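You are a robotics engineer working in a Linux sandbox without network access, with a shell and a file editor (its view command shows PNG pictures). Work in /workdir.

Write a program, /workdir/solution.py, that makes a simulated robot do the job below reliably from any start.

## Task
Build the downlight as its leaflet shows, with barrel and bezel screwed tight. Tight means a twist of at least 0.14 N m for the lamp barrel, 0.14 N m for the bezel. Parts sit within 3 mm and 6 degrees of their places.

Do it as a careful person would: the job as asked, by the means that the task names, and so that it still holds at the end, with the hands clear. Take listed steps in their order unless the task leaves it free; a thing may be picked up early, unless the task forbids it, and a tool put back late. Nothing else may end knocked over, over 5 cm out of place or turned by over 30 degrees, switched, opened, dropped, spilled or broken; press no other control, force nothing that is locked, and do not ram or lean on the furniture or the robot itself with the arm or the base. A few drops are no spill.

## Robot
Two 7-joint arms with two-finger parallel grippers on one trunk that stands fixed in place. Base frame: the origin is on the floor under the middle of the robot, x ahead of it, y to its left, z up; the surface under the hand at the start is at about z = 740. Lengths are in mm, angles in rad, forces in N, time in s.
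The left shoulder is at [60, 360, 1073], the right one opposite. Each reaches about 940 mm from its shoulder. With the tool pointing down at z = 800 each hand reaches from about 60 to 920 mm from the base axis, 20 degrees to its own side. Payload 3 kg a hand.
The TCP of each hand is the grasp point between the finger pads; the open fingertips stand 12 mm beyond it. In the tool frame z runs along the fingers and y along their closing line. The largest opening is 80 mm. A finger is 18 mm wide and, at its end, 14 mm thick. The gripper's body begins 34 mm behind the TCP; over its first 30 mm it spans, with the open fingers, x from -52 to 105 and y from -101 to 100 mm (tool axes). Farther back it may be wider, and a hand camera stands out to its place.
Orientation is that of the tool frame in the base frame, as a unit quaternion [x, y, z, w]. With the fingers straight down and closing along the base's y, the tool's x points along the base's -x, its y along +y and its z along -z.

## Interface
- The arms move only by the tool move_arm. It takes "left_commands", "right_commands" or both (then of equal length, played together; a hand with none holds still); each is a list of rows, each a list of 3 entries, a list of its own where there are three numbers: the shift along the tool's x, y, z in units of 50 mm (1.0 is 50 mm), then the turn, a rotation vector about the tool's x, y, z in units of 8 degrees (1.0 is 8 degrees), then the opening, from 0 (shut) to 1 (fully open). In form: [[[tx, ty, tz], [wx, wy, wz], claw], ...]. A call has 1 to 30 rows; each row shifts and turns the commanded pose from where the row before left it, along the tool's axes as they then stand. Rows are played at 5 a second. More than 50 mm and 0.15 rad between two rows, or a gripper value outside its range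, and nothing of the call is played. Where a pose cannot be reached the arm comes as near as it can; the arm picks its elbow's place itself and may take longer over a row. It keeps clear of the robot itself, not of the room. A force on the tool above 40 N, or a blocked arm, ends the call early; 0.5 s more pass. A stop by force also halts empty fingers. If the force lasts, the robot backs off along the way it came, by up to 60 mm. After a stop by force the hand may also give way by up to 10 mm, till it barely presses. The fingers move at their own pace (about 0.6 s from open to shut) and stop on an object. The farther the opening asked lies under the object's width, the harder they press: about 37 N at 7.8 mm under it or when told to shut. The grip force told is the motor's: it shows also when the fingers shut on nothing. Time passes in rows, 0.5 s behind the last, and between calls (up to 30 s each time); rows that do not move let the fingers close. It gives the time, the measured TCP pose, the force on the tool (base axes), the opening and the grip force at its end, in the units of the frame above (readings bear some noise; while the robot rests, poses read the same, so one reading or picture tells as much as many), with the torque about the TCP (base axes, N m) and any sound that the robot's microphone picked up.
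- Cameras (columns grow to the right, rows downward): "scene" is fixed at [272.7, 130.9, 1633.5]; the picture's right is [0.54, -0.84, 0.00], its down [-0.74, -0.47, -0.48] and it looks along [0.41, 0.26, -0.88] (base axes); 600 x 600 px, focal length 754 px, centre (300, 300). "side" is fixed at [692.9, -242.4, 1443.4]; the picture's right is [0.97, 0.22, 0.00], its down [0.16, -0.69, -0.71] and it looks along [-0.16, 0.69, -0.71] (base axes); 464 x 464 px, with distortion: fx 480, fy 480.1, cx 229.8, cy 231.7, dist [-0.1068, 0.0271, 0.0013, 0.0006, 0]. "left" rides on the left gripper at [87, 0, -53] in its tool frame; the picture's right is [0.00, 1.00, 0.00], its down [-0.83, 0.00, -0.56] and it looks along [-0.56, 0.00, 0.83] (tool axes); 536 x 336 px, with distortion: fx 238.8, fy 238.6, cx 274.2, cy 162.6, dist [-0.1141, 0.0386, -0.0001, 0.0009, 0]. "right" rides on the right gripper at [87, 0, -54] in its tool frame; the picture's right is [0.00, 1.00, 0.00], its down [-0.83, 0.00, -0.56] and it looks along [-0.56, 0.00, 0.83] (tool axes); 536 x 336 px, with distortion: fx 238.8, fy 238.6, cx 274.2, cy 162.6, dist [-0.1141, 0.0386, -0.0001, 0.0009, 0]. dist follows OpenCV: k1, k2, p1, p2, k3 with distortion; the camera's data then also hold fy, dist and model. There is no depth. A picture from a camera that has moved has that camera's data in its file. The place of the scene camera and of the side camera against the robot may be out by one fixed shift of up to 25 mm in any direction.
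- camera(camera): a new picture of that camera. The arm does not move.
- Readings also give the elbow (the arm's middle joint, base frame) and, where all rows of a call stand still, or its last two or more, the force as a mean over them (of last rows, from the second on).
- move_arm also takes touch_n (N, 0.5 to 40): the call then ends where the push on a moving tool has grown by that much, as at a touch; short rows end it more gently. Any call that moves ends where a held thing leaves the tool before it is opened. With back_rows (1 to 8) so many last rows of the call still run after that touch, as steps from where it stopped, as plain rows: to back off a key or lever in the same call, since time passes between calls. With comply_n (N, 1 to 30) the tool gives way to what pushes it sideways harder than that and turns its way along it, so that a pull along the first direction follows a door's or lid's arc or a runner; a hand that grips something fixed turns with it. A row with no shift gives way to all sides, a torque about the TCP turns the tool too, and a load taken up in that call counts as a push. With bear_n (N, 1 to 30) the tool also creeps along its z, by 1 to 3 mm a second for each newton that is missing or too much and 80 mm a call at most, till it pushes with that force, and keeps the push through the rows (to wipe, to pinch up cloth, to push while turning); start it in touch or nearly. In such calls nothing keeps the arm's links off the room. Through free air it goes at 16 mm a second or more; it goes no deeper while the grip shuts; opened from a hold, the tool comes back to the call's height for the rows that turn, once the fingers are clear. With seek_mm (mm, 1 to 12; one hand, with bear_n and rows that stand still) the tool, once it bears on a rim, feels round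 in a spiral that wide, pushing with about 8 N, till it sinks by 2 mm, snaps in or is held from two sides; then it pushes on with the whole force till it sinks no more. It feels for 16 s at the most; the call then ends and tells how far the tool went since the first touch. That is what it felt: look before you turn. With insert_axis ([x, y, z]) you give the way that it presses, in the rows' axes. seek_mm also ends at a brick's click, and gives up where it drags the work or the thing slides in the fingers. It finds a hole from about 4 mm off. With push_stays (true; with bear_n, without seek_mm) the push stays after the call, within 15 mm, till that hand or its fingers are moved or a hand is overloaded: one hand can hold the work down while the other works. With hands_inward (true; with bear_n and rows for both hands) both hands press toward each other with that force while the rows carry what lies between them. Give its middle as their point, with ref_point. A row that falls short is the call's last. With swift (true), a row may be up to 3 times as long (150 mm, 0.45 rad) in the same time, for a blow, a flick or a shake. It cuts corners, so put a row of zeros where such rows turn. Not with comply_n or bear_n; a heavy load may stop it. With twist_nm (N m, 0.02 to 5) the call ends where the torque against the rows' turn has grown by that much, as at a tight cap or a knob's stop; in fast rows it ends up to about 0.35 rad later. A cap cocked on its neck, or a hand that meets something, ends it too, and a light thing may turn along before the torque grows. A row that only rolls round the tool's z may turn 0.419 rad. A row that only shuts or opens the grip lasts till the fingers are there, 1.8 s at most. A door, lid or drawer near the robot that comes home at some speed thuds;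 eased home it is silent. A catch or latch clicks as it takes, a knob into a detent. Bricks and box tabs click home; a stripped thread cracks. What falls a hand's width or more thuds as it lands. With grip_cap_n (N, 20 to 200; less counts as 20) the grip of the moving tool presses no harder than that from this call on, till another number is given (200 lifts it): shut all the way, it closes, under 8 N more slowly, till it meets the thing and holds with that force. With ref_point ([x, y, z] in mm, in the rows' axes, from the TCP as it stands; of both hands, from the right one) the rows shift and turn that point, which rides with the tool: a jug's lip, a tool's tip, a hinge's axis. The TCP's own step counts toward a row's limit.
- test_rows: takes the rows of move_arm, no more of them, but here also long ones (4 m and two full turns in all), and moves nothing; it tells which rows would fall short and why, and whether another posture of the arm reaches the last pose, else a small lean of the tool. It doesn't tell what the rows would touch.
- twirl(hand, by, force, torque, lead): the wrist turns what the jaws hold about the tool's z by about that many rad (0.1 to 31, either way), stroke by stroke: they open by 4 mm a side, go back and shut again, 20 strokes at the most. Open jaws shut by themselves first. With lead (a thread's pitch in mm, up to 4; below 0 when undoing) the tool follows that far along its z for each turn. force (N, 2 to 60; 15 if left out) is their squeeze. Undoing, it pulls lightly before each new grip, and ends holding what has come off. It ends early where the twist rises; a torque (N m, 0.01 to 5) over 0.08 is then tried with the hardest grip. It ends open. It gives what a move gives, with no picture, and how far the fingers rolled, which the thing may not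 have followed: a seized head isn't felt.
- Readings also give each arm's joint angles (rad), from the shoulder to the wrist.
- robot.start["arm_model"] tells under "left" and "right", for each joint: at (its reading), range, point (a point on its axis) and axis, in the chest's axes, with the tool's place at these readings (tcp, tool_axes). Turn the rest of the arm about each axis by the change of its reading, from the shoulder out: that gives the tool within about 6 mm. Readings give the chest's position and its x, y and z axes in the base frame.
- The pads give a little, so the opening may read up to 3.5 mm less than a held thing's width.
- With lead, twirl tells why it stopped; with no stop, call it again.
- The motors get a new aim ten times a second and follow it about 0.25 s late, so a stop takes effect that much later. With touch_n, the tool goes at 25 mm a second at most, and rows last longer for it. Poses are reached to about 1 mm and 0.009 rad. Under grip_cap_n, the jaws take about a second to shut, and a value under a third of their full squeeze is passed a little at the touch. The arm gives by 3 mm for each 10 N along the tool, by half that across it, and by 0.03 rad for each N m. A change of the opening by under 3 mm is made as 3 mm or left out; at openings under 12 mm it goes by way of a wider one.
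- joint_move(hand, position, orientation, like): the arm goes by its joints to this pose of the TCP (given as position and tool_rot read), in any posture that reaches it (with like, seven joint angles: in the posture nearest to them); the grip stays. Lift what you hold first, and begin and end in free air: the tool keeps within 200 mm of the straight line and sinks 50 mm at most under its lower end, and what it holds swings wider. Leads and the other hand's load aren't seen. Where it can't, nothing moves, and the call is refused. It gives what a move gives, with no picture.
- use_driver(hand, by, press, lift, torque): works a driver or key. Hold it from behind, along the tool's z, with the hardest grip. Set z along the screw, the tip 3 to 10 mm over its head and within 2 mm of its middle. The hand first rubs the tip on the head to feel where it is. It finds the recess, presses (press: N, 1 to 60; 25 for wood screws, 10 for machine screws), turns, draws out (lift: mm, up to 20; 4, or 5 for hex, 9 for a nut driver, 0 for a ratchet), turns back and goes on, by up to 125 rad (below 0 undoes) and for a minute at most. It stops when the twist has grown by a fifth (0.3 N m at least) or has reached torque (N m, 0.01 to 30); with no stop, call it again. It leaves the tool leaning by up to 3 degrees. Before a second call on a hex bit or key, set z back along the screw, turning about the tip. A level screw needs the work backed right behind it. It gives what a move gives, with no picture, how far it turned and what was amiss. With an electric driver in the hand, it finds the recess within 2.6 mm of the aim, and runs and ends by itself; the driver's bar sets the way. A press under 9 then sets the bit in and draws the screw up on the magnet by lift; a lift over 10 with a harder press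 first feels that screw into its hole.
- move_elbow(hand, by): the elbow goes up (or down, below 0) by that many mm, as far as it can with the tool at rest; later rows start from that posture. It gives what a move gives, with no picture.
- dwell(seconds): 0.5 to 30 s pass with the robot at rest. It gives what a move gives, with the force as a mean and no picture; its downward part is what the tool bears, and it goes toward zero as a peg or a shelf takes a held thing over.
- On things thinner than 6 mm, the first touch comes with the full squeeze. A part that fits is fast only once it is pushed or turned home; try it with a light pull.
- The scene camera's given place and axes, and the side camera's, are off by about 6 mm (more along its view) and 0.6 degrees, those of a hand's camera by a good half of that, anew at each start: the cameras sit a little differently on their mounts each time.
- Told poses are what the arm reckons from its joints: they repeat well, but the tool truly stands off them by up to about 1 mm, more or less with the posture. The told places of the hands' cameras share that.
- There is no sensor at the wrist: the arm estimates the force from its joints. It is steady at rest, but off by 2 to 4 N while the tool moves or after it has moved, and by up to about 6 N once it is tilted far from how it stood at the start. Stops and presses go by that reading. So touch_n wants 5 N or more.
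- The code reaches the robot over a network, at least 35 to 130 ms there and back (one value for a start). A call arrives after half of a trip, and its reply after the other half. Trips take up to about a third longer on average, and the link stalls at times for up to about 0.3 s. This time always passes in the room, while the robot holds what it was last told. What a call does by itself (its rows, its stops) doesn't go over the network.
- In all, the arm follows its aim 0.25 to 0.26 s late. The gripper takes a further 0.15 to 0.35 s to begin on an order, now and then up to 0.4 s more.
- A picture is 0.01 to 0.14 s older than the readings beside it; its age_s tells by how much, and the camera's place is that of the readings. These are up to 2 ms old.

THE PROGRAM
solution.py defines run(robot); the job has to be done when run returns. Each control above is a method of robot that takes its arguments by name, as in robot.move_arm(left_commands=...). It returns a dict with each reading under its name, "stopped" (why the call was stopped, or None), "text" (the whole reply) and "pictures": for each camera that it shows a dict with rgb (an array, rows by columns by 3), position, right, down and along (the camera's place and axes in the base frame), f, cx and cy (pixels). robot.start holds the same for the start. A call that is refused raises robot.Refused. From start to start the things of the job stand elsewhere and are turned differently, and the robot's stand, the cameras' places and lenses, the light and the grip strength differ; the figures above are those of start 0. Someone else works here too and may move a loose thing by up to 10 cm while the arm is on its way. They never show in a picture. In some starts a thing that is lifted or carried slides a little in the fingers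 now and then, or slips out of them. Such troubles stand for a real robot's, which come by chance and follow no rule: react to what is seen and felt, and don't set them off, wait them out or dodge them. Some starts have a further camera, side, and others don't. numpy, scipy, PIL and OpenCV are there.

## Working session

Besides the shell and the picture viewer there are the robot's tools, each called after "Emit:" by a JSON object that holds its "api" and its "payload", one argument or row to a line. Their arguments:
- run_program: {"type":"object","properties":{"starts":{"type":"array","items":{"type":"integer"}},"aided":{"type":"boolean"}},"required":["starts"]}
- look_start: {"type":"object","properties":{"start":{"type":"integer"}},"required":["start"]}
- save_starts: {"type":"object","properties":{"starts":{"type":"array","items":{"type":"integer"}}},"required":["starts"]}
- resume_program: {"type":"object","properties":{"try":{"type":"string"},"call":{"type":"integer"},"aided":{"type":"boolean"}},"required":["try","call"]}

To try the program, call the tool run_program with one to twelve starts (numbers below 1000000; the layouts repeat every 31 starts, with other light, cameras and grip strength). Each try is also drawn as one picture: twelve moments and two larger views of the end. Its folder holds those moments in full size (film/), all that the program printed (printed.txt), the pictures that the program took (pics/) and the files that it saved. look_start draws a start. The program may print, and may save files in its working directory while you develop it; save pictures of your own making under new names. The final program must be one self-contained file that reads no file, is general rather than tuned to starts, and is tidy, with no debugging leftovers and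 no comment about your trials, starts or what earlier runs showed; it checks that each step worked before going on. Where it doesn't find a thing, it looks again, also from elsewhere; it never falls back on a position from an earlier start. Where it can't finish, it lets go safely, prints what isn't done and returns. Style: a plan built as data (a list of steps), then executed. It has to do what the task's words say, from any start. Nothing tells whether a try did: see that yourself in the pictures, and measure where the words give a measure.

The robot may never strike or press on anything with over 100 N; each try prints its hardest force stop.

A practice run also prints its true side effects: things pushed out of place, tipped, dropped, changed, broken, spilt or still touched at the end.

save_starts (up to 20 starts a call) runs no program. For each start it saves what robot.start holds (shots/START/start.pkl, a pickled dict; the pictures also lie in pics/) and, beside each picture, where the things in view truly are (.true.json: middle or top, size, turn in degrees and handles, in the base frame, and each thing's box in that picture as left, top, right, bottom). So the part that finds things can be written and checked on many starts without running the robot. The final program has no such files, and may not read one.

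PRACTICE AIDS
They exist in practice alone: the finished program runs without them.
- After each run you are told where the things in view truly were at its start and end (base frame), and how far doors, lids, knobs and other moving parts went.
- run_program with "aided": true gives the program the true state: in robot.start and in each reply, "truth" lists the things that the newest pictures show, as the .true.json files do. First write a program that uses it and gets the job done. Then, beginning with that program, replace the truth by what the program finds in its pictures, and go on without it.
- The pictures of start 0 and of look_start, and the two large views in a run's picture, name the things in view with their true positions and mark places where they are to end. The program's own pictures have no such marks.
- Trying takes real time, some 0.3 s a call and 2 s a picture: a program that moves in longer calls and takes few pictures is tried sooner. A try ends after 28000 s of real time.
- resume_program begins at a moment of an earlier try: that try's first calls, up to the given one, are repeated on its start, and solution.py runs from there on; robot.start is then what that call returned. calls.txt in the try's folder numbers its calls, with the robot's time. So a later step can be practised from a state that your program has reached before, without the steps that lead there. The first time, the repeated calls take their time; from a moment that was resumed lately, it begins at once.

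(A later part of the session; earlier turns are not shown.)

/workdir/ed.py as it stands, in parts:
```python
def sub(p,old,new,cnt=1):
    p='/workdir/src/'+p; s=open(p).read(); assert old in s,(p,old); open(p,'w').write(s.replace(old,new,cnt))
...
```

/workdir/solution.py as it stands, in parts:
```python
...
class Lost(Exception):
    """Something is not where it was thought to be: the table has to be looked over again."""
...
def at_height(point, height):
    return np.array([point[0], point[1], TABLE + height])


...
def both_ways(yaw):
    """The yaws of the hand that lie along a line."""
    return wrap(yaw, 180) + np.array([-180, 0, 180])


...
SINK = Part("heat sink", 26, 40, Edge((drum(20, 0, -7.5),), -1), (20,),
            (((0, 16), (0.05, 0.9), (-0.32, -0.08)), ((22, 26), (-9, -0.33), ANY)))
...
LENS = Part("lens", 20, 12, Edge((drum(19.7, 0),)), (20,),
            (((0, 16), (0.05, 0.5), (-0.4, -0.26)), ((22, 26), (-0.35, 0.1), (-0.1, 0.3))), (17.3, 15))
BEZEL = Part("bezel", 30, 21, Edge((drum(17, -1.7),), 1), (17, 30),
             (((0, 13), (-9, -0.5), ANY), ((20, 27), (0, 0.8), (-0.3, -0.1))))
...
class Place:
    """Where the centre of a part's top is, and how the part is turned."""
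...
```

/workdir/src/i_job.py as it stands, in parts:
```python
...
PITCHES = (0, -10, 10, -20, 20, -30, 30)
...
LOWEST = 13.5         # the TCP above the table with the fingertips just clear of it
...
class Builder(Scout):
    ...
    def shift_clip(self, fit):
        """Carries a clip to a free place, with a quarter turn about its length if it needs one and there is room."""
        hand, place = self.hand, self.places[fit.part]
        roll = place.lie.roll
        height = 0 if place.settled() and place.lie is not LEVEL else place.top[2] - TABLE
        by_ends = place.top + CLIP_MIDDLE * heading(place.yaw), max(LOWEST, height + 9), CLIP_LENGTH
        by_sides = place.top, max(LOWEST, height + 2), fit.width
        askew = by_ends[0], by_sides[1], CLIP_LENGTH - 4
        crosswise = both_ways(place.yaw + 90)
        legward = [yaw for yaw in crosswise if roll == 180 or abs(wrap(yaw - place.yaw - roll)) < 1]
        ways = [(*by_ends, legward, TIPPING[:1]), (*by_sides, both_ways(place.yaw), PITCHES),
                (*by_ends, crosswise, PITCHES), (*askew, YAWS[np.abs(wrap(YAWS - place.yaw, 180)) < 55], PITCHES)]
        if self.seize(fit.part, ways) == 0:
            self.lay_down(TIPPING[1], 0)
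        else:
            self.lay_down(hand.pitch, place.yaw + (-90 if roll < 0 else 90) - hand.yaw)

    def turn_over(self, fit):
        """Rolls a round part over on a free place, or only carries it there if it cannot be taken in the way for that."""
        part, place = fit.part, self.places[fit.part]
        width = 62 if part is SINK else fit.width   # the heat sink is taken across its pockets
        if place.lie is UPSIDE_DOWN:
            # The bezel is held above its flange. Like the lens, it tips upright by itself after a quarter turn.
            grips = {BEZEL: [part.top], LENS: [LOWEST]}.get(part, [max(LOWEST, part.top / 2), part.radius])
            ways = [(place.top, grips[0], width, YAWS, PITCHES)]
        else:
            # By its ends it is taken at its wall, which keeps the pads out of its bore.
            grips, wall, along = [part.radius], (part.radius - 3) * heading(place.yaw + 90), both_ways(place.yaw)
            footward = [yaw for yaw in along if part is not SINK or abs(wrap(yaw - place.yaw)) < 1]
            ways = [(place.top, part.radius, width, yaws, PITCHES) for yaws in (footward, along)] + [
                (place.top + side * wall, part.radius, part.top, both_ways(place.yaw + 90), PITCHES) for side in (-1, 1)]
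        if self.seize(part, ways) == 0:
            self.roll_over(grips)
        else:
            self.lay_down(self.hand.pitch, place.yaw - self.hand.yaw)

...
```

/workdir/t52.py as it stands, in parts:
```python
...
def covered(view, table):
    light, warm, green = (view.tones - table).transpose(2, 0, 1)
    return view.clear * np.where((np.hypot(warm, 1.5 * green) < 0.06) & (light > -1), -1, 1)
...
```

```bash
cd /workdir && cat src/d_room.py src/h_scout.py
```

```text
# ---------------------------------------------------------------- keeping clear of the room

LEAFLET_LEAN, LEAFLET_MARGIN = np.radians(36), 8
SWIVELS = (-1.3, -0.9, -0.5, -0.1, 0.3)        # angles of the third joint, which set the elbow's place
SWIVEL_PER_TURN = 0.0036                       # how the arm shifts that joint for each degree that the hand turns
HOP = np.array([150, 150, 150, 60, 30, 0.6])   # the most that a pose changes in one move by the joints


def is_bare(tones):
    """Whether these tones, counted from the table's, are those of the table in light or in shade."""
    light, warm, green = tones.transpose(2, 0, 1)
    return (np.hypot(warm, 1.5 * green) < 0.06) & (light > -1)


def carve(views, points, table, grain=5):
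    """Which points of a grid some view shows the bare table through, and which are seen but hide it in all views.

    What is narrower than grain steps of the grid is passed over."""
    bare, shown = np.zeros((2, *points.shape[:2]), bool)
    for view in views:
        tones, seen = view.at(points)
        bare |= seen & is_bare(cv2.GaussianBlur(tones - table, (0, 0), 0.8))
        shown |= seen
    bare = ndimage.binary_closing(ndimage.binary_opening(bare), np.ones((grain, grain)))
    return bare, shown & ~bare


def posts(point, yaw, steps, radius, height):
    """A row of posts, these steps from a point along yaw."""
    return np.array([(*(point + step * heading(yaw))[:2], radius, height) for step in steps])


class Room:
    """What the arm must keep clear of. Things are posts: x, y, radius, height."""

    def __init__(self, wall):
        self.wall, self.front, self.back = wall, 0.0, 830.0
        self.planes = np.array([[0.0, -1.0, 0.0, wall]])
        self.posts = {}

    def chart(self, views, table):
        """Reads the room off where the views show the table to be bare."""
        points = grid((600, 300), 520, 4, 0)
        self.chart_bounds(views, points, table)
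        self.chart_things(views, points, table)

    def chart_bounds(self, views, points, table):
        """Finds the wall, the leaflet and the table's front edge."""
        labels, _ = ndimage.label(carve(views, points, table)[0])
        bare = labels == np.bincount(labels[labels > 0]).argmax()
        x, y = points[..., 0], points[..., 1]
        self.wall = np.percentile(np.where(bare, y, 0).max(1)[np.abs(x[:, 0] - 580) < 120], 70)
        lanes = np.abs(y[0] - self.wall + 285) < 155
        self.front = np.median(np.where(bare, x, np.inf).min(0)[lanes])
        slant, offset = siegelslopes(np.where(bare, x, 0).max(0)[lanes], y[0, lanes])
        self.back = offset + slant * (self.wall - 285)
        leaflet = np.r_[np.array([-1, slant]) / np.hypot(1, slant) * np.cos(LEAFLET_LEAN), np.sin(LEAFLET_LEAN)]
        self.planes = np.array([[0, -1, 0, self.wall], [*leaflet, -leaflet @ [offset, 0, TABLE] - LEAFLET_MARGIN]])

    def chart_things(self, views, points, table):
        """Finds what is not part of the job: tall clutter, low litter and the tape across the table."""
        def note(name, feet, radius, height):
            self.posts[name] = np.c_[feet[:, :2], np.tile([radius, height], (len(feet), 1))]

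        x, y = points[..., 0], points[..., 1]
        beside_leaflet = (y < self.wall - 515) & (x < self.back + 20)
        region = (self.on_table(points) | beside_leaflet) & (y > self.wall - 680) & (x > self.front + 40)
        parts = [name for name in self.posts if name not in ("clutter", "litter", "tape")]
        region &= self.gap(points.reshape(-1, 3), parts).reshape(x.shape) > 8
        low, high = (ndimage.binary_opening(region & carve(views, points + height * UP, table)[1], np.ones((8, 8)))
                     for height in (0, 70))
        clutter = ndimage.binary_propagation(low, mask=low | high)
        note("clutter", points[::3, ::3][clutter[::3, ::3]], 11, 100)
        hidden = carve(views, points, table, 1)[1]
        tape = ndimage.binary_dilation(ndimage.binary_opening(hidden, np.ones((60, 1))))
        note("tape", points[region & tape][::4], 3, -50)
        litter = region & hidden & ~tape & ~ndimage.binary_dilation(clutter, iterations=4)
        note("litter", points[ndimage.binary_opening(litter, np.ones((3, 3)))][::3], 14, 13)

    def on_table(self, points):
        """Which points are over the table, between its front edge, the wall and the leaflet."""
        feet = points * [1, 1, 0] + TABLE * UP
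        return ((feet @ self.planes[:, :3].T + self.planes[:, 3]).min(-1) > 10) & (points[..., 0] > self.front)

    def area(self, span, pitch, height):
        """A grid over the middle of the table."""
        return grid((self.back - 230, self.wall - 290), span, pitch, height)

    def gap(self, points, names):
        """How far the points are from the things named, as seen from above."""
        things = np.concatenate([np.zeros((0, 4)), *(self.posts[name] for name in names)])
        return (apart(points[:, None], things) - things[:, 2]).min(1, initial=1000)

    def margin(self, points):
        """How far the points are from being too near the bounds or the clutter for the hand to work there."""
        wall, leaflet = ((points * [1, 1, 0] + TABLE * UP) @ self.planes[:, :3].T + self.planes[:, 3]).T
        distance = apart(points, SHOULDER)
        return np.min([wall - 145, leaflet - 80, points[:, 0] - self.front - 60, distance - 340, 720 - distance,
                       self.gap(points, ["clutter"]) - 85], 0)

    def clearance(self, centres, radii, spared=()):
        """The least gap between each set of spheres and the room.

        The fingers may touch the table and what is spared. Litter may be flat, so it never closes the gap."""
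        gap = (centres @ self.planes[:, :3].T + self.planes[:, 3]).min(-1) - radii
        underside, bulky = centres[..., 2] - radii - TABLE, np.arange(len(radii)) < len(LINKS) + len(BODY)
        gap = np.where(bulky, np.minimum(gap, underside), gap)
        for name, thing in self.posts.items():
            low = (underside < 150) & (bulky | (name not in spared))
            if len(thing) and low.any():
                points, ranks = centres[low], np.arange(1, 6)[:len(thing)]
                nearest = thing[KDTree(thing[:, :2]).query(points[:, :2], ranks)[1]]
                side, above = apart(points[:, None], nearest) - nearest[..., 2], points[:, 2:] - TABLE - nearest[..., 3]
                distance = np.hypot(side.clip(0), above.clip(0)) + np.maximum(side, above).clip(None, 0)
                distance = distance.min(-1) - np.broadcast_to(radii, low.shape)[low]
                gap[low] = np.minimum(gap[low], distance.clip(-9) + 12 if name == "litter" else distance)
        return gap.min(-1)


class Pilot:
    """Chooses postures and ways that keep the whole arm clear. A pose is x, y, z, yaw, pitch, swivel."""

    def __init__(self, hand):
        self.hand, self.arm = hand, Kinematics(hand.robot.start)
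        centres, radii = self.arm.spheres(hand.joints[None], 80)
        self.room = Room(max(530, (centres[0, :, 1] + radii).max() + 5))

    def check(self, poses, opening, spared=()):
        """The joint angles and the clearance at each pose. One that is out of reach has none."""
        joints, reached = self.arm.solve(poses[:, :3], *poses[:, 3:].T)
        return joints, np.where(reached, self.room.clearance(*self.arm.spheres(joints, opening), spared), -100)

    def postures(self, stations, yaws, pitches, opening, spared=(), near=0, sweep=(0,), swing=()):
        """Each yaw, pitch and swivel that is clear at all of stations(yaw, pitch), the best first.

        sweep lists the clockwise turns that the hand is to make from there, swing the pitches that it is to take."""
        options = np.array(list(product(yaws, pitches, SWIVELS)), float).reshape(-1, 3)
        if not len(options):
            return options
        poses = np.array([[*station, yaw - turn, pitch, swivel + turn * SWIVEL_PER_TURN]
                          for yaw, first, swivel in options for pitch in (first, *swing)
                          for station in stations(yaw, pitch) for turn in sweep])
        joints, gap = self.check(poses, opening, spared)
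        wrist_straight = bool(swing) & (joints[:, 5] < 0.2)
        gap = np.where(wrist_straight, 0, gap).reshape(len(options), -1).min(1)
        order = np.argsort(np.abs(options - [near, 0, -0.5]) @ [0.02, 0.4, 4] - gap.clip(None, 25))
        return options[order][gap[order] > 2]

    def best(self, *wishes, **more):
        postures = self.postures(*wishes, **more)
        if not len(postures):
            raise Failed("there is no room for the hand")
        return postures[0]

    def travel(self, position, posture, spared=()):
        """Goes to a pose in short hops: straight if that is clear, else by way of the middle of the table."""
        hand, room = self.hand, self.room
        here = np.r_[hand.position, hand.yaw, hand.pitch, hand.joints[2]]
        goals = np.array([np.r_[position, posture[:2], swivel] for swivel in (posture[2], *SWIVELS)])
        goal = goals[np.argmax(self.check(goals, hand.opening, spared)[1] > 0)]
        enough = min(15, self.check(np.array([here, goal]), hand.opening, spared)[1].min() - 1)
        middle = [room.back - 220, room.wall - 260, TABLE + 210]
        best = -np.inf
        for swivel in (None, -0.5, 0.0, 0.4, -0.9):
            via = [] if swivel is None else [np.r_[middle, end[3], 0, swivel] for end in (here, goal)]
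            legs = zip([here, *via], [*via, goal])
            poses = np.concatenate([np.linspace(a, b, 3 * int((np.abs(b - a) / HOP).max()) + 4)[1:] for a, b in legs])
            joints, gaps = self.check(poses, hand.opening, spared)
            if gaps.min() > best:
                best, way = gaps.min(), zip(poses[2::3], joints[2::3])
            if best > max(enough, 2):
                break
        if best < 15: print("   travel gap", round(best, 1), swivel, goal)  #DBG
        if best < 0: print("   NO WAY", here, goal, self.check(np.array([here, goal]), hand.opening, spared), gaps)  #DBG
        if best < 0:
            raise Lost("there is no clear way for the arm")
        for pose, joints in way:
            hand.hop(pose, joints)




# ---------------------------------------------------------------- where things are

# Places to look the table over from: mm from the leaflet, mm from the wall, yaw.
CORNERS = ((120, 170, -60), (120, 400, 60), (310, 400, 60), (310, 170, -60))
SIDES = ((200, 150, -90), (210, 290, 0), (200, 480, 90))


class Scout:
    """Keeps track of the loose parts and of the lamp: the heat sink, once it has its place, with all that is on it."""

    def __init__(self, hand):
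        self.hand, self.pilot, self.eye = hand, Pilot(hand), Eye(hand)
        self.room = self.pilot.room
        self.places = {}                         # of the parts on the table
        self.to_fit = [*CLIPS, *ROUND]
        self.lifted = None                       # the last part picked up, which may have fallen over
        self.offered = None                      # the last part brought to the lamp, which may be on it
        self.lamp, self.crown = Place(np.zeros(3)), SINK
        self.gauged = np.zeros(3)                # where the lamp stood when its yaw was measured
        self.filled = []                         # the sides of the heat sink that have their clip
        self.views, self.groups = [], []         # of the last survey
        self.calibrated = False

    def explore(self):
        """Finds the bounds of the table and everything on it."""
        self.hand.park_other()
        views = []
        for station, pitch in (([602, 300, 1047], -34), ([680, 300, 1047], -12)):
            self.pilot.travel(station, [0, pitch, -0.5])
            views.append(self.eye.look())
        self.room.chart(views, self.eye.table)
        views += self.overview(CORNERS)
        self.room.chart(views, self.eye.table)
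        self.survey(views)
        self.room.chart(self.views, self.eye.table)
        print("room", self.room.wall, self.room.back, self.room.front)  #DBG

    def tour(self, stations, postures):
        """Takes a picture at each of the stations in each of the postures."""
        views = []
        for posture in postures:
            for station in stations(*posture[:2]):
                self.pilot.travel(station, posture)
                views.append(self.eye.look())
        return views

    def overview(self, spots):
        """Takes a picture of the table from high over each of the spots, or from as near to it as the arm reaches."""
        def stations(yaw, pitch):
            return [[room.back - back - short, room.wall - wall, TABLE + 300] - attitude(yaw, pitch) @ CAMERA]

        room, views = self.room, []
        for back, wall, yaw in spots:
            for short in (0, 30, 60, 90):
                postures = self.pilot.postures(stations, [yaw, yaw / 2, 0], [-25], 80, near=yaw)
                if len(postures):
                    views += self.tour(stations, postures[:1])
                    break
        return views

    def three_sides(self, stations):
        """A posture each for the stations from the right, the front and the left, as far as there is room."""
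        return [posture for yaw in (-95, 0, 95)
                for posture in self.pilot.postures(stations, yaw + YAWS[9:16], [0, -15], 80, near=yaw)[:1]]

    def survey(self, views=()):
        """Finds the lamp and all loose parts, looking again from elsewhere if one is missing."""
        views = list(views) or self.overview(CORNERS)
        try:
            self.pick_out(views)
        except Lost:
            print("   again")  #DBG
            self.pick_out(views + self.overview(SIDES))

    def pick_out(self, views):
        """Finds the lamp and all loose parts in these views."""
        held = self.hand.hold and self.hand.hold.part
        self.pick_out_round(views, held)
        self.pick_out_clips(views, held)
        self.mark()
        if self.lifted in ROUND and self.lifted in self.to_fit and not held:
            self.trace(views, self.lifted)
        print("survey", {part.name: (place.top, place.yaw) for part, place in self.places.items()}, self.lamp)  #DBG

    def pick_out_round(self, views, held):
        """Finds the lamp, by its paddles once it has both, and the round parts that stand upright."""
        eye, taken = self.eye, []
        if len(self.filled) == 2:
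            pairs = list(combinations(eye.search_paddles(views, self.room), 2))
            if not pairs:
                raise Lost("the lamp is not to be seen")
            pair = min(pairs, key=lambda two: abs(apart(*two) - 2 * PADDLE_REACH))
            self.lamp.top = at_height(np.mean(pair, 0), self.crown.top)
            taken.append(self.lamp.top)
        loose = [part for part in ROUND if part is not held and (part in self.to_fit or part is SINK and not taken)]
        tops = eye.search(views, loose, self.room, taken, self.places)
        for part in loose:
            if part not in tops and not (part is self.lifted and part in self.to_fit):
                raise Lost(f"the {part.name} is not to be seen")
        self.views, self.groups = views, [(top, eye.sightings(views, part, top, 15)) for part, top in tops.items()]
        adjusted = adjust(self.groups, None if self.calibrated else eye.mount) if tops else []
        self.places = {part: Place(at_height(top, part.top)) for part, top in zip(tops, adjusted)}
        if SINK in tops and SINK not in self.to_fit:
            self.lamp.top = self.places.pop(SINK).top

    def pick_out_clips(self, views, held):
        """Finds the clips in the lamp, the loose ones and their holder. One that is not in the holder comes first."""
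        found = self.eye.search_paddles(views, self.room)
        seated = [paddle for paddle in found if self.offered and self.sits(paddle)]
        if any(apart(*two) > PADDLE_REACH for two in combinations(seated, 2)):
            self.filled = [0, 180]
        elif seated and not self.filled:
            self.filled = [0]
        self.follow_paddles(seated)
        clips = [clip for clip in self.missing_clips() if clip is not held]
        loose = [paddle for paddle in found
                 if all(np.linalg.norm(paddle - self.pocket(side)) > 12 for side in self.filled)][:len(clips)]
        if len(loose) < len(clips):
            raise Lost("a clip is not to be seen")
        for clip, paddle in zip(clips, sorted(loose, key=lambda paddle: -abs(paddle[2] - TABLE - LEVEL.height))):
            self.places[clip] = Place(paddle, 0, None)
            if abs(paddle[2] - TABLE - clip.top) < 4:
                yaw = clip_yaw(views, paddle, self.eye.table)
                self.places[clip] = Place(at_height(paddle, clip.top), yaw)
                self.room.posts["holder"] = posts(paddle, yaw, range(-89, 0, 21), 26, 16)

    def trace(self, views, part):
        """Finds a round part that has left the hand, whichever way up it is, unless it may be on the lamp."""
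        spot = self.places[part].top if part in self.places else self.eye.search_stray(views, self.room)
        if spot is not None:
            self.places[part] = Place(at_height(spot, part.top), 0, None)
            self.mark()
        elif part is not self.offered:
            raise Lost(f"the {part.name} is not to be seen")

    def follow_paddles(self, found):
        """Takes the lamp's yaw from the paddles that belong to it. Returns how far it has turned clockwise."""
        lamp = self.lamp
        ends = [end for end in found if abs(apart(end, lamp.top) - PADDLE_REACH) < 6]
        if not ends or not self.filled:
            return 0.0
        period = 360 / len(self.filled)
        turn = np.mean([wrap(lamp.yaw + self.filled[0] - bearing(end - lamp.top) - 60, period) + 60 for end in ends])
        lamp.yaw -= turn
        return turn

    def calibrate(self):
        """Looks at one part from three sides to learn how the camera sits on the hand."""
        def stations(yaw, _):
            return [top + 90 * UP + 40 * heading(yaw), top + 60 * UP]

        choices = []
        for part in (SINK, LED, LENS, BEZEL):
            top = self.places[part].top
            choices.append((part, top, self.three_sides(stations)))
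            if len(choices[-1][2]) == 3:
                break
        part, top, postures = max(choices, key=lambda choice: len(choice[2]))
        views = self.tour(stations, postures)
        self.eye.align(self.views + views)
        sightings = self.eye.sightings(views, part, top, 15)
        top = adjust([(top, 3 * sightings), *self.groups], self.eye.mount)[0]
        print("mount", part.name, self.eye.mount, self.eye.shift, len(views), np.array([np.linalg.norm(view.project(top) - pixel) for view, pixel in sightings]))  #DBG
        if sum(np.linalg.norm(view.project(top) - pixel) < 1.5 for view, pixel in sightings) < 4:
            raise Lost(f"the {part.name} is not where it was")
        self.calibrated = True
        self.pick_out(self.views)

    def examine(self, part):
        """Looks at a part from three sides to see how it lies, from farther back if there is no room over it."""
        def stations(yaw, _):
            return [guess + 75 * UP + ahead * heading(yaw)]

        guess, views = self.places[part].top, []
        for ahead in (25, -30, -70):
            if len(views) < 2:
                views += self.tour(stations, self.three_sides(stations))
        if not views:
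            raise Failed(f"the {part.name} is out of reach")
        place = self.eye.place_of(views, part, guess)
        print("examined", part.name, place)  #DBG
        if place is None:
            raise Lost(f"the {part.name} is not where it was")
        self.places[part] = place
        self.mark()

    def pocket(self, side):
        """Where the paddle of the clip on this side of the heat sink belongs."""
        return at_height(self.lamp.top + PADDLE_REACH * heading(self.lamp.yaw + side), PADDLE_HEIGHT)

    def sits(self, paddle):
        """Whether a paddle is that of a clip in a pocket, however the lamp is turned."""
        return abs(apart(paddle, self.lamp.top) - PADDLE_REACH) < 5 and -5 < paddle[2] - TABLE - PADDLE_HEIGHT < 3

    def missing_clips(self):
        return CLIPS[len(self.filled):]

    def mark(self):
        """Tells the room where the parts are."""
        for name in (*ROUND, *CLIPS, "lamp"):
            self.room.posts.pop(name, None)
        for part, place in self.places.items():
            steps, height = ((0, -18), 23) if part in CLIPS else ((0,), part.top)
            self.room.posts[part] = posts(place.top, place.yaw, steps, part.radius, height)
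        lamp = self.lamp
        if SINK not in self.to_fit:
            self.room.posts["lamp"] = np.concatenate([posts(lamp.top, 0, [0], 32, max(46, self.crown.top))] + [
                posts(lamp.top, lamp.yaw + side, (36, 55), 14, 33) for side in self.filled])

    def find_lamp(self, yaw, crown):
        """Measures where the lamp stands and how it is turned, taking its top to be this crown. Returns the views."""
        hand, lamp = self.hand, self.lamp
        guess = at_height(lamp.top, crown.top)

        def stations(yaw, _):
            steep = guess + 100 * UP + 45 * heading(yaw)
            return [steep] if hand.hold and crown is not SINK else [steep, guess + 75 * UP]

        views = self.tour(stations, [self.pilot.best(stations, yaw + YAWS[6:19], [0, 15], hand.opening, near=yaw)])
        top = self.eye.locate(views, crown, guess)
        print("   lamp", top, None if top is None else top - guess)  #DBG
        if top is None or abs(top[2] - guess[2]) > 5:
            raise Lost(f"the {crown.name} is not where it should be")
        lamp.top, self.crown = at_height(top, crown.top), crown
        if crown.axis:
            middle, _, share = sight(views[0], crown.axis, lamp.top)
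            print("   axis", middle - lamp.top, round(share, 2))  #DBG
            lamp.top = middle if share > 0.6 else lamp.top
        known = apart(top, self.gauged) < 5
        if crown is SINK and not (known and hand.hold):
            guesses = lamp.yaw + np.arange(-12, 13, 4) if self.filled or known and self.offered else range(0, 180, 4)
            lamp.yaw += wrap(pockets_yaw(views, top, guesses) - lamp.yaw, 180)
            self.gauged = top
            print("   yaw", round(lamp.yaw, 1))  #DBG
        self.mark()
        return views

    def across(self):
        """The hand's yaw, near its present one, for looking at the lamp across the line of its pockets."""
        return wrap(self.lamp.yaw + 90 - self.hand.yaw / 2, 180) + self.hand.yaw / 2

    def lookout(self, yaw):
        """Where the hand sees the lamp's top and, however the lamp is turned, one of its paddles."""
        return self.lamp.top + 85 * UP + 15 * heading(yaw)

    def watch(self, posture):
        """Looks at the lamp from above. Returns how far it has turned clockwise since the last look."""
        lamp = self.lamp
        self.pilot.travel(self.lookout(posture[0]), posture, ("lamp",))
        view = self.eye.look()
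        top = self.eye.locate([view], self.crown, lamp.top)
        if top is None:
            raise Lost("the lamp is not where it was")
        print("   moved", top - lamp.top)  #DBG
        lamp.top = at_height(top, self.crown.top)
        patches = paddles(view, grid(top, 85, 0.5, PADDLE_HEIGHT), self.eye.table)
        turn = self.follow_paddles([patch.mean(0) for patch in patches])
        print("   turned", round(turn, 1))  #DBG
        return turn
```

```bash
cd /workdir && cat src/e_view.py src/f_find.py src/g_eye.py; sed -n 290,320p src/i_job.py; cat exp_sink2.py; cat exp_drop2.py; cat dbg.py; cat sm2.sh
```

```text
# ---------------------------------------------------------------- seeing

# A finger's outline with a margin: z in the tool frame, inner and outer y from its pad.
FINGER_OUTLINE = np.array([(17, -3, 18), (-8, -3, 22), (-25, -3, 34), (-45, -12, 40)])


class View:
    """A picture of the hand's camera.

    mount holds how that camera is off its told place: a shift (mm) and a turn (0.01 rad) along its own axes."""

    def __init__(self, picture, tcp, opening, mount):
        self.tcp, self.mount = tcp, mount
        self.place = np.array(picture["position"], float)
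        self.axes = Rotation.from_matrix(np.array([picture[key] for key in ("right", "down", "along")]).T).as_matrix()
        self.focal = np.array([picture["f"], picture.get("fy", picture["f"])])
        self.centre = np.array([picture["cx"], picture["cy"]])
        self.distortion = picture.get("dist", np.zeros(5))
        self.rgb = picture["rgb"].astype(np.float32)
        red, green, blue = np.log(cv2.GaussianBlur(self.rgb, (0, 0), 0.6) + 6).transpose(2, 0, 1)
        self.tones = np.dstack([(red + green + blue) / 3, red - blue, green - (red + blue) / 2])
        self.clear = np.ones(red.shape, np.float32)
        self.clear[[0, -1]] = self.clear[:, [0, -1]] = 0
        for side in (-1, 1):
            for low, high in ((0, 1), (1, 2), (2, 3)):
                self.hide([(x, side * (opening / 2 + y), z) for z, *ys in FINGER_OUTLINE[[low, high]] for y in ys
                           for x in (-12, 12)])

    def hide(self, corners):
        """Marks what a solid with these corners in the tool frame covers."""
        pixels = self.pixels((np.array(corners, float) - CAMERA) @ CAMERA_AXES)
        cv2.fillConvexPoly(self.clear, cv2.convexHull(pixels.round().astype(np.int32)), 0)

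    def pixels(self, seen):
        """The pixels of points that are given along the camera's own axes."""
        depth = np.maximum(seen[..., 2], 0.55 * np.hypot(seen[..., 0], seen[..., 1]) + 1e-6)
        x, y = seen[..., 0] / depth, seen[..., 1] / depth
        k1, k2, p1, p2, k3 = self.distortion
        r = x * x + y * y
        gain = 1 + r * (k1 + r * (k2 + r * k3))
        bent = [x * gain + 2 * p1 * x * y + p2 * (r + 2 * x * x), y * gain + p1 * (r + 2 * y * y) + 2 * p2 * x * y]
        return np.stack(bent, -1) * self.focal + self.centre

    def project(self, points):
        seen = (points - self.place) @ self.axes - self.mount[:3]
        return self.pixels(seen @ cv2.Rodrigues(self.mount[3:] / 100)[0])

    def sample(self, image, pixels, smooth=cv2.INTER_LINEAR):
        return cv2.remap(image, pixels.astype(np.float32), None, smooth)

    def at(self, points):
        """Lightness, warmth and greenness at a grid of points, and where they can be seen."""
        pixels = self.project(points)
        return self.sample(self.tones, pixels), self.sample(self.clear, pixels) > 0.99


def likeness(view, part, points, table):
    """How well the part's top fits round each point of a level grid: near 1 where it stands, NaN where unseen."""
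    pitch = points[1, 0, 0] - points[0, 0, 0]
    tones, seen = view.at(points)
    steps = np.arange(-int(34 / pitch), int(34 / pitch) + 1) * pitch
    x, y = np.meshgrid(steps, steps, indexing="ij")
    radius, angle = np.hypot(x, y), np.arctan2(y, x)

    def mean(image, weight, sign=1.0):
        return cv2.filter2D(image, -1, (sign * weight / weight.sum()).astype(np.float32))

    down, across = (cv2.Sobel(tones, -1, *way) / (8 * pitch) for way in ((0, 1), (1, 0)))
    energy = (down ** 2 + across ** 2).sum(-1) + 0.02 ** 2
    rims = sum(np.exp(-(radius - rim) ** 2 / 2) for rim in part.rims)
    score = (mean(seen * (down ** 2 - across ** 2).sum(-1) / energy, rims, np.cos(2 * angle))
             + mean(seen * 2 * (down * across).sum(-1) / energy, rims, np.sin(2 * angle)))
    if part.rings and seen.any():
        light = np.where(seen, tones[..., 0], np.median(tones[seen, 0]))
        light -= cv2.medianBlur((light * 45).astype(np.uint8), int(50 / pitch) * 2 + 1) / np.float32(45)
        for (inner, outer), *limits in part.rings:
            ring = (radius >= inner) & (radius <= outer)
            for image, (low, high), weight in zip((light, tones[..., 1] - table[1]), limits, (2, 5)):
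                value = mean(image, ring)
                score -= weight * np.abs(value - value.clip(low, high))
    slope = apart(points, view.place) / (view.place[2] - points[..., 2])
    return np.where((mean(seen.astype(np.float32), rims) > 0.9) & (slope < 1.2), score, np.nan)


def silhouette(view, corners):
    """Points along the outline of a convex solid, and which way is outward there in the picture."""
    pixels = view.project(corners)
    first = cv2.convexHull(pixels.astype(np.float32), returnPoints=False)[:, 0]
    second = np.roll(first, -1)
    side = pixels[second] - pixels[first]
    length = np.linalg.norm(side, axis=1)
    along = np.arange(0.5, length.sum(), 1.5)
    k = np.searchsorted(length.cumsum(), along)
    back = (length.cumsum()[k] - along) / length[k]
    points = corners[second[k]] + back[:, None] * (corners[first[k]] - corners[second[k]])
    return points, side[k, ::-1] * [1, -1] / length[k, None]


def steepest(view, edge, pixels, outward, reach):
    """Where the picture changes most across an outline, and how much (0 where no edge is seen)."""
    steps = np.arange(-reach - 0.5, reach + 0.6, 0.25)
    line = pixels[:, None] + steps[:, None] * outward[:, None]
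    colour = view.sample(view.rgb, line, cv2.INTER_CUBIC)
    change = 4 * ndimage.gaussian_filter1d(colour, 2, axis=1, order=1)[:, 2:-2]
    rise = edge.contrast * change.mean(-1) if edge.contrast else np.sqrt((change ** 2).mean(-1))
    peak = rise.argmax(1).clip(1, rise.shape[1] - 2)
    before, best, after = (rise[np.arange(len(peak)), peak + k] for k in (-1, 0, 1))
    offset = steps[peak + 2] + (0.125 * (before - after) / np.minimum(before - 2 * best + after, -1e-6)).clip(-1, 1)
    good = (best > 2.5) & (best >= np.maximum(before, after)) & (view.sample(view.clear, line).min(1) > 0.99)
    return pixels + offset[:, None] * outward, best * good


def sight(view, edge, top, yaw=0.0):
    """Fits an outline from this first guess. Returns its top's centre, its yaw and the share of it that fits."""
    for reach in (3.0, 2.0, 1.5):
        outlines = [silhouette(view, top + turned(solid, yaw)) for solid in edge.solids]
        points, outward = map(np.concatenate, zip(*outlines))
        if edge.cover is not None:
            hull = cv2.convexHull(view.project(top + edge.cover).astype(np.float32))
            bare = [cv2.pointPolygonTest(hull, pixel, True) < -1 for pixel in view.project(points).tolist()]
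            points, outward = points[bare], outward[bare]
        if len(points) < 12:
            return top, yaw, 0.0
        found, strength = steepest(view, edge, view.project(points), outward, reach)
        weight = np.sqrt(strength.clip(0, 15) / 15)

        def misses(change):
            moved = view.project(top + np.r_[change[:2], 0] + turned(points - top, change[2]))
            return np.r_[(((moved - found) * outward).sum(1) + change[3]) * weight, change / edge.slack]

        fit = least_squares(misses, np.zeros(4), loss="cauchy", f_scale=0.25)
        top, yaw = top + np.r_[fit.x[:2], 0], yaw + fit.x[2]
    return top, yaw, np.mean((strength > 0) & (np.abs(fit.fun[:-4]) < 0.5))


def adjust(groups, mount=None):
    """Places things from where they were sighted, and the camera on its mount too if that is given.

    A group is a thing's expected top and its sightings, each a view and a pixel."""
    tops = np.array([top for top, _ in groups])

    def misses(values):
        shifts, prior = values[:tops.size].reshape(-1, 3), []
        if mount is not None:
            mount[:] = values[tops.size:]
            prior = mount / [15, 15, 15, 2, 2, 2]
        seen = [view.project(top) - pixel for top, (_, sightings) in zip(tops + shifts, groups)
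                for view, pixel in sightings]
        return np.r_[np.ravel(seen), 0.25 * shifts[:, 2], prior]

    first = np.r_[np.zeros(tops.size), [] if mount is None else mount]
    fit = least_squares(misses, first, loss="soft_l1", f_scale=0.4)
    misses(fit.x)
    return tops + fit.x[:tops.size].reshape(-1, 3)


def paddles(view, points, table):
    """The orange paddles that are wholly seen on a level grid, each as the points that it covers."""
    tones, seen = view.at(points)
    _, warm, green = (tones - table).transpose(2, 0, 1)
    labels, count = ndimage.label(seen & (warm / 2 - green > 0.42) & (warm / 2 + green > 0.1))
    cut = labels[ndimage.binary_dilation(~seen, iterations=2, border_value=1)]
    cell = (points[1, 0, 0] - points[0, 0, 0]) ** 2
    patches = [points[labels == label] for label in range(1, count + 1) if label not in cut]
    return [patch for patch in patches if 100 < len(patch) * cell < 650]


def overlap(one, other):
    """How far the hulls of two sets of pixels are the same, from 0 to 1."""
    one, other = (cv2.convexHull(pixels.astype(np.float32)) for pixels in (one, other))
    return 2 * cv2.intersectConvexConvex(one, other)[0] / (cv2.contourArea(one) + cv2.contourArea(other))


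def clip_pose(views, paddle, table):
    """The yaw and the lie that best explain the outline of a clip's paddle and the grey of its steel."""
    poses = list(product(range(-180, 180, 3), CLIP_LIES))
    axes = Rotation.from_euler("ZYX", [(yaw, lie.tilt, lie.roll) for yaw, lie in poses], degrees=True).as_matrix()
    corners, steel = (paddle + np.einsum("nij,kj->nki", axes, shape) for shape in (PADDLE, STEEL))
    score = -len(views) / 20 * np.abs([paddle[2] - TABLE - lie.height for _, lie in poses])
    for view in views:
        for patch in paddles(view, grid(paddle, 22, 0.5, paddle[2] - TABLE), table):
            outline = cv2.convexHull(view.project(patch).astype(np.float32))
            score += [3 * overlap(outline, pixels) for pixels in view.project(corners)]
        tones, seen = view.at(steel)
        light, warm, _ = (tones - table).transpose(2, 0, 1)
        score += (seen * (light > -1) * (-warm / 0.15).clip(0, 1)).mean(1)
    print("   lies", paddle, score.reshape(-1, 5).max(0) / len(views), poses[score.argmax()])  #DBG
    return poses[score.argmax()]


def drum_pose(views, part, guess, table):
    """The place, the yaw and the lie in which a round part that is not upright best covers what hides the table.

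    Of the heat sink only what is black counts. If it lies on its side, its yaw points to its foot."""
    if part is SINK:
        solids, masks = BLACK_BODY, [((view.tones - table)[..., :2] < [-0.6, -0.06]).all(-1) for view in views]
    else:
        solids, masks = [drum(part.radius, 0, part.top)], [~is_bare(view.tones - table) for view in views]
    weights = [view.clear * (2 * ndimage.binary_fill_holes(mask) - 1) for view, mask in zip(views, masks)]

    def misfit(values, shape):
        total = 0
        for view, weight in zip(views, weights):
            covered = np.zeros(weight.shape, np.uint8)
            for corners in shape:
                pixels = view.project(at_height(values, 0) + turned(corners, 5 * values[2])).round().astype(np.int32)
                cv2.fillConvexPoly(covered, cv2.convexHull(pixels), 1)
            total -= (weight * covered).sum()
        return total

    shapes = {UPSIDE_DOWN: [solid * [1, 1, -1] + part.top * UP for solid in solids],
              ON_ITS_SIDE: [solid[:, [2, 0, 1]] * [-1, 1, 1] + [part.top / 2, 0, part.radius] for solid in solids]}
    fits = []
    for lie, yaw in product(shapes, range(0, 360 if part is SINK else 180, 30)):
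        simplex = np.r_[guess[:2], yaw / 5] + 5 * np.eye(4, 3)
        options = {"initial_simplex": simplex, "xatol": 0.5, "fatol": 20}
        fits.append((minimize(misfit, simplex[0], (shapes[lie],), "Nelder-Mead", options=options), lie))
    best, lie = min(fits, key=lambda fit: fit[0].fun)
    print("   fits", sorted((int(fit.fun), int(wrap(5 * fit.x[2])), lie.roll) for fit, lie in fits)[:14])  #DBG
    return at_height(best.x, part.top), 5 * best.x[2], lie


def sharpness(views, top, radius):
    """How much the pictures change across a circle round a part's top."""
    ring = top + np.multiply.outer([radius - 0.25, radius + 0.25], SPOKES)
    return np.mean([np.median(np.linalg.norm(np.subtract(*view.at(ring)[0]), axis=-1)) for view in views])


def clip_yaw(views, paddle, table):
    """Which way the paddle of a clip in its brown holder points: away from the holder."""
    yaws = np.arange(-180, 180, 1.0)
    plate = block(np.arange(-102, 9, 3), np.arange(-21, 22, 3), [0])
    points = at_height(paddle, 5) + np.array([turned(plate, yaw) for yaw in yaws])
    score = np.zeros(len(yaws))
    for view in views:
        tones, seen = view.at(points)
        score += (seen * ((tones[..., 1] - table[1]).clip(0.1, 0.3) - 0.15)).sum(1)
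    return yaws[ndimage.gaussian_filter1d(score, 2, mode="wrap").argmax()]


def holes_yaw(view, top):
    """The line through the LED module's two dark holes."""
    angles = np.arange(0, 360, 2)
    tones, _ = view.at(top + np.multiply.outer([11, 12, 13], [heading(angle) for angle in angles]))
    light = tones[..., 0].mean(0)
    dark = (np.median(light) - light - 0.08).clip(0)
    return np.angle((dark ** 2 * np.exp(2j * np.radians(angles))).sum(), deg=True) / 2


def pockets_yaw(views, top, guesses):
    """The line through the heat sink's two pockets."""
    yaws, shares = np.array([sight(view, POCKETS, top, guess)[1:] for view in views for guess in guesses]).T
    votes = (np.abs(wrap(yaws[:, None] - yaws, 180)) < 2) * shares ** 6 + 1e-12
    best = votes.sum(1).argmax()
    return yaws[best] + np.average(wrap(yaws - yaws[best], 180), weights=votes[best])


def edge_pattern(tones):
    """The directions of the edges in a patch, whatever their strength and sign."""
    down, across = (cv2.Sobel(tones, -1, *way) / 8 for way in ((0, 1), (1, 0)))
    energy = (down ** 2 + across ** 2).sum(-1) + 0.015 ** 2
    pattern = np.array([(down ** 2 - across ** 2).sum(-1), 2 * (down * across).sum(-1)]) / energy
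    return pattern - pattern.mean((1, 2), keepdims=True)


def slide(before, now, face):
    """How far a held part has slid down between two pictures. face is a grid over its top in the first one."""
    first = edge_pattern(before.sample(before.tones, before.project(face)))
    drops = np.arange(-2, 14, 0.2)
    score = np.array([(first * edge_pattern(now.sample(now.tones, before.project(face - drop * UP)))).sum()
                      for drop in drops])
    score *= 1 - drops / 80   # of two drops that fit about as well, the lesser is likelier
    print("    slide", round(drops[score.argmax()], 1), round(score.max() / (first ** 2).sum(), 2), round(score[abs(drops - drops[score.argmax()]) > 1.5].max() / score.max(), 2))  #DBG
    return drops[score.argmax()]


@dataclass
class Place:
    """Where the centre of a part's top is, and how the part is turned."""
    top: np.ndarray
    yaw: float = 0.0
    lie: Lie = LEVEL   # None for a part that may have fallen and has yet to be examined

    def settled(self):
        """Whether a clip is as high as its lie would have it."""
        return abs(self.top[2] - TABLE - self.lie.height) < 3

    def level_pitch(self, yaw, pitch):
        """The hand's pitch at which the part is level, once gripped at this yaw and pitch."""
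        return pitch + self.lie.tilt * np.cos(np.radians(yaw - self.yaw))


class Eye:
    """Takes pictures with the hand's camera and finds parts in them."""

    def __init__(self, hand):
        self.hand = hand
        self.mount = np.zeros(6)   # shared by all views, so that calibrating corrects the earlier ones too
        self.shift = np.zeros(3)
        self.table = None          # the tones of the bare table

    def look(self):
        hand = self.hand
        view = View(hand.robot.camera(camera="left")["pictures"]["left"], hand.position, hand.width, self.mount)
        view.place = view.place - self.shift
        if hand.hold:
            view.hide(hand.hold.corners)
        if self.table is None:
            tones, seen = view.at(grid((580, 320), 100, 4, 0))
            self.table = np.median(tones[seen], 0)
        return view

    def align(self, views):
        """Takes out the fixed shift between the told places of the camera and of the TCP."""
        terms = np.concatenate([np.c_[view.axes, np.eye(3)] for view in views] + [[0.3 * np.eye(6)[5]]])
        levers = np.concatenate([view.place - view.tcp for view in views] + [[0]])
        shift = np.linalg.lstsq(terms, levers, rcond=None)[0][3:]
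        self.shift = self.shift + shift
        for view in views:
            view.place = view.place - shift

    def sightings(self, views, part, guess, span):
        """Each view that shows the part within span of the guess, with the pixel of its top's centre."""
        points = grid(guess, span + 52, 1.5, guess[2] - TABLE)
        found = []
        for view in views:
            score = np.nan_to_num(likeness(view, part, points, self.table), nan=-1) * (apart(points, guess) < span)
            if score.max() > 0.15:
                fit = sight(view, part.edge, points.reshape(-1, 3)[score.argmax()])
                if fit[2] < 0.7:
                    fit = max(fit, sight(view, part.edge, guess), key=lambda fit: fit[2])
                top, _, share = fit
                if share > max(0.4, 0.9 - score.max()):
                    found.append((view, view.project(top)))
            print("     sight", part.name, round(score.max(), 2), (round(share, 2), top) if score.max() > .15 else None)  #DBG
        return found

    def locate(self, views, part, guess, span=15):
        """The centre of the part's top near the guess, or None."""
        if part in CLIPS:
            points = grid(guess, span + 20, 0.4, guess[2] - TABLE)
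            found = [(view, view.project(patch.mean(0))) for view in views
                     for patch in paddles(view, points, self.table) if apart(patch.mean(0), guess) < span]
        else:
            found = self.sightings(views, part, guess, span)
        return adjust([(guess, found)])[0] if found else None

    def place_of(self, views, part, guess):
        """Where a part near the guess is and how it lies, or None."""
        if part in CLIPS:
            paddle = self.locate(views, part, guess, 22)
            return None if paddle is None else Place(paddle, *clip_pose(views, paddle, self.table))
        found = self.sightings(views, part, guess, 22)
        top = adjust([(guess, found)])[0]
        foot_up = part.foot and sharpness(views, top, part.foot[0]) > 1.5 * sharpness(views, top, part.foot[1])
        print("   upright?", len(found), len(views), top - guess, [round(sharpness(views, top, r), 3) for r in part.foot])  #DBG
        if len(found) > len(views) / 2 and -3 < top[2] - guess[2] < 5 and not foot_up:
            return Place(at_height(top, part.top))
        place = Place(*drum_pose(views, part, top, self.table))
        return place if apart(place.top, guess) < 45 else None

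    def agreement(self, views, part, points):
        """How well the views agree on the part's top being at each point of a grid."""
        scores = np.array([likeness(view, part, points, self.table) for view in views])
        peaks, seen = ndimage.maximum_filter(np.nan_to_num(scores, nan=-9), (1, 9, 9)), np.isfinite(scores)
        return ndimage.uniform_filter((peaks * seen).sum(0) / (seen.sum(0) + 0.3), 5)

    def search(self, views, parts, room, taken, before):
        """Where the tops of those parts are that the views show on the table, away from the taken places.

        The part that fits best gets its place first. The place where a part was before counts a little more."""
        points, scores, tops = room.area(350, 1.5, 0), {}, {}
        for part in parts:
            scores[part] = self.agreement(views, part, points + part.top * UP) * room.on_table(points)
            if part in before:
                scores[part][apart(points, before[part].top) < 10] += 0.12
        while scores:
            for score, place in product(scores.values(), [*taken, *tops.values()]):
                score[apart(points, place) < 35] = 0
            part = max(scores, key=lambda part: scores[part].max())
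            score = scores.pop(part)
            print("   search", part.name, round(score.max(), 2), points.reshape(-1, 3)[score.argmax()])  #DBG
            if score.max() > 0.4:
                tops[part] = at_height(points.reshape(-1, 3)[score.argmax()], part.top)
        return tops

    def search_stray(self, views, room):
        """Where something that the room does not know of hides the table, or None."""
        points = room.area(350, 3, 14)
        looks = [view.at(points) for view in views]
        hidden = sum(seen & ~is_bare(tones - self.table) for tones, seen in looks)
        share = hidden / (sum(seen for _, seen in looks) + 0.3) * room.on_table(points)
        for name in room.posts:
            share[share > 0] *= room.gap(points[share > 0], [name]) > 3
        bulk = ndimage.gaussian_filter(share ** 2, 3.5)
        print("   stray", round(bulk.max(), 2), points.reshape(-1, 3)[bulk.argmax()])  #DBG
        return points.reshape(-1, 3)[bulk.argmax()] if bulk.max() > 0.45 else None

    def search_paddles(self, views, room):
        """The middles of the paddles on the table, those that most views agree on first."""
        points = room.area(350, 1.5, 15)
        seen = [(view, patch.mean(0)) for view in views for patch in paddles(view, points, self.table)]
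        seen, found = [(view, spot) for view, spot in seen if room.on_table(spot)], []
        while seen:
            guesses = [view.place + (spot - view.place) * (view.place[2] - TABLE - height) / (view.place[2] - spot[2])
                       for view, spot in seen for height in (15, 5, 25, 10, 20, 30)]
            near = np.array([[np.linalg.norm(view.project(guess) - view.project(spot)) for view, spot in seen]
                             for guess in guesses])
            best = (8 - near).clip(0).sum(1).argmax()
            agreeing = [(view, view.project(spot)) for (view, spot), miss in zip(seen, near[best]) if miss < 8]
            found.append(adjust([(guesses[best], agreeing)])[0])
            print("   paddle at", found[-1], len(agreeing))  #DBG
            seen = [sighting for sighting, miss in zip(seen, near[best]) if miss >= 8]
        return found

    def set_down(self, spot, posture):
        """Lowers what the hand holds till it stands on the table."""
        height = 15 - self.hand.hold.offset[2]
        self.pilot.travel(at_height(spot, height + 70), posture)
        self.hand.glide(at_height(spot, height + 20))
        self.lower(at_height(spot, height - 5), height - LOWEST)

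    def free_place(self, pitch, twist=None, swing=()):
        """A free place for what the hand holds, and a posture of this pitch for putting it there.

        With a twist, there is to be room for tipping it over with the hand turned by that much."""
        hand, room = self.hand, self.room
        spots = room.area(250, 25, 0).reshape(-1, 3)
        margin = np.minimum(room.margin(spots), room.gap(spots, room.posts) - 60)
        for spot in spots[np.argsort(apart(spots, hand.position) / 50 - margin.clip(None, 30))[:40]]:
            def stations(yaw, pitch):
                high, _, low = approach(spot, LOWEST + 2, pitch)
                return [station + step * heading(yaw) for station in (high, low) for step in (-12, 12)]

            yaws = YAWS
            if twist is not None:
                tipping = self.pilot.postures(stations, YAWS, TIPPING[:1], opening_for(CLIP_LENGTH), sweep=(-12, 12))
                yaws = wrap(np.unique(tipping[:, 0]) - twist)
            postures = self.pilot.postures(stations, yaws, [pitch], 80, near=hand.yaw, swing=swing)
            if len(postures):
                print("lay down", spot, postures[0])  #DBG
                return spot, postures[0]
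        raise Failed(f"there is no place for the {hand.hold.part.name}")

    def lay_down(self, pitch, twist=None):


def run(robot):
    global drum_pose
    b = Builder(robot)
    b.persist(Builder.explore, ()); b.persist(Builder.calibrate, ())
    seed = int(abs(b.places[SINK].top[0]))
    rng = np.random.default_rng(seed)
    b.lamp.top = b.places[SINK].top
    b.persist(lambda b: b.take(SINK_FIT), ())
    h = b.hand
    spot, posture = b.free_place(0, swing=(-56,))
    b.pilot.travel(at_height(spot, rng.uniform(65, 90)), [posture[0], -56, posture[2]])
    h.hold = None
    h.jaws(80)
    b.rise()
    flip, real = [rng.random() < 0.5], drum_pose
    def wrong(views, part, guess, table):
        top, yaw, lie = real(views, part, guess, table)
        pickle.dump(([v.__dict__ for v in views], guess, table, {}), open(f"sink{lie.roll}.pkl", "wb"))
        if flip[0]:
            flip[0] = False
            print("FLIP")
            yaw += 180
        return top, yaw, lie
    drum_pose = wrong
    b.survey()
    b.persist(Builder.make_room, ())
    print("DONE", b.lamp)


_lift = Builder.lift
_dropped = set()


def _droplift(self, hold):
    _lift(self, hold)
    if hold.part in (BARREL, REFLECTOR, LED) and hold.part not in _dropped and hold.view:
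        _dropped.add(hold.part)
        self.hand.glide(self.hand.aim - 25 * UP)
        self.hand.hold = None
        self.hand.jaws(80)
        print("DROPPED", hold.part.name)
        raise Lost("dropped")


Builder.lift = _droplift


import pickle, time, builtins, traceback
_f=open("out.txt","w"); _log=[]; _calls=[]; _n=[0]
np.set_printoptions(suppress=True,precision=2,linewidth=220,legacy='1.25')
def print(*a):
    builtins.print(*a,file=_f,flush=True)
    if str(a[0]).startswith('Stopped'): builtins.print(*a)
class _Spy:
    def __init__(s,r): s._r=r; s.start=r.start; s.Refused=r.Refused; s.last={}
    def __getattr__(s,name):
        def call(**k):
            r=getattr(s._r,name)(**k); _n[0]+=1
            if r.get('stopped'): print('      STOP',name,r['stopped'],r['text'][:160].replace('\n',' '))
            if 'left_position' in r: s.last=r
            _calls.append((name,k,{a:b for a,b in r.items() if a not in('pictures','truth','text')}))
            if name=='camera':
                p=dict(r['pictures'][k['camera']]); p['rgb']=cv2.imencode('.png',p['rgb'])[1]
                _log.append(dict(call=_n[0],pic=p,truth=r.get('truth'),pos=s.last.get('left_position'),rot=s.last.get('left_tool_rot'),opening=s.last.get('left_gripper_width')))
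                print('     pic',len(_log)-1,'call',_n[0],*[(t['name'].split()[-1],*map(int,t['centre']),int(t['yaw']),t['tilt']) for t in r.get('truth') or [] if t['name']=='heat sink' or (t['name']=='spring clip' and t['tilt']>1) or (t['centre'][2]>(757 if 'clip' in t['name'] else 764.5) and t['name'].split()[-1] in('clip','module','barrel','reflector','lens','bezel'))])
            return r
        return call
_run=run
def run(robot):
    try: _run(_Spy(robot))
    except Exception: print('Stopped CRASH',traceback.format_exc())
    pickle.dump(_log,open('log.pkl','wb')); pickle.dump(({a:b for a,b in robot.start.items() if a!='pictures'},_calls),open('calls.pkl','wb'))
#!/bin/bash
# short summary of a run
echo "#### $1"
grep -v '^     sight\|search\|^       \|^survey\|^     pic\|seen\|paddle\|yaw [-0-9.]*$\|grip\|  lamp\|moved\|turned\|^==\|^Step\|give\|Twist' runs/$1/out.txt | sed 's/Place(top=array//; s/  */ /g' | awk '/^ feel/{printf "{%s,%s:%s}", $2,$3,$4; next} /^ slide/{ if ($2>0.9||$2<-0.9||$3<0.3) printf "<s%s %s>", $2,$3; next} /^stroke/{printf "%s ", $2; next} /^put/{printf "put "; next} /^take/{printf "\n%s ", $0; next} /^tighten/{printf "T%s:%s/%s ", $2,$3,$5; next} /^screw/{printf "\n%s ", $0; next} {print substr($0,1,170)}'; echo
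```

```bash
cd /workdir && cat > e_fix1.py <<'EOF'
from ed import *
sub('i_job.py','''        """Rolls a round part over on a free place, or only carries it there if it cannot be taken in the way for that."""
''','''        """Rolls a round part over on a free place, or only carries it there if it cannot be gripped for rolling."""
''')
sub('i_job.py','''            # The bezel is held above its flange. Like the lens, it tips upright by itself after a quarter turn.
            grips = {BEZEL: [part.top], LENS: [LOWEST]}.get(part, [max(LOWEST, part.top / 2), part.radius])
''','''            # The bezel is held above its flange. Like the lens, it tips upright by itself after a quarter turn.
            # The heat sink is held high, as it may be leaning on one pocket with the other in the air.
            twice = [max(LOWEST, part.top / 2), part.radius]
            grips = {BEZEL: [part.top], LENS: [LOWEST], SINK: [34]}.get(part, twice)
''')
sub('i_job.py','''            ways = [(place.top, part.radius, width, yaws, PITCHES) for yaws in (footward, along)] + [
                (place.top + side * wall, part.radius, part.top, both_ways(place.yaw + 90), PITCHES) for side in (-1, 1)]
''','''            crosswise = both_ways(place.yaw + 90)
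            ways = [(place.top, part.radius, width, yaws, PITCHES) for yaws in (footward, along)]
            ways += [(place.top + side * wall, part.radius, part.top, crosswise, PITCHES) for side in (-1, 1)]
''')
sub('h_scout.py','''        """Finds the lamp, by its paddles once it has both, and the round parts that stand upright."""
''','''        """Finds the lamp, by its paddles once it has both, and the round parts that stand upright.

        A part that has fallen may cover another. That one keeps its place till it is looked at for picking up."""
''')
sub('h_scout.py','''        for part in loose:
            if part not in tops and not (part is self.lifted and part in self.to_fit):
                raise Lost(f"the {part.name} is not to be seen")
''','''        fallen, covered = self.lifted if self.lifted in self.to_fit and not held else None, {}
        for part in [part for part in loose if part not in tops and part is not fallen]:
            if not (fallen and part in self.places):
                raise Lost(f"the {part.name} is not to be seen")
            covered[part] = self.places[part]
''')
sub('h_scout.py','''        self.places = {part: Place(at_height(top, part.top)) for part, top in zip(tops, adjusted)}
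''','''        self.places = {**covered, **{part: Place(at_height(top, part.top)) for part, top in zip(tops, adjusted)}}
''')
EOF
python3 e_fix1.py && ./build.sh && awk 'length>120' solution.py; python3 lint.py | grep -v shadows; ./build.sh exp_sink2.py dbg.py
```

```text
1765 solution.py
once: ['numpy', 'run']
1859 solution.py
```

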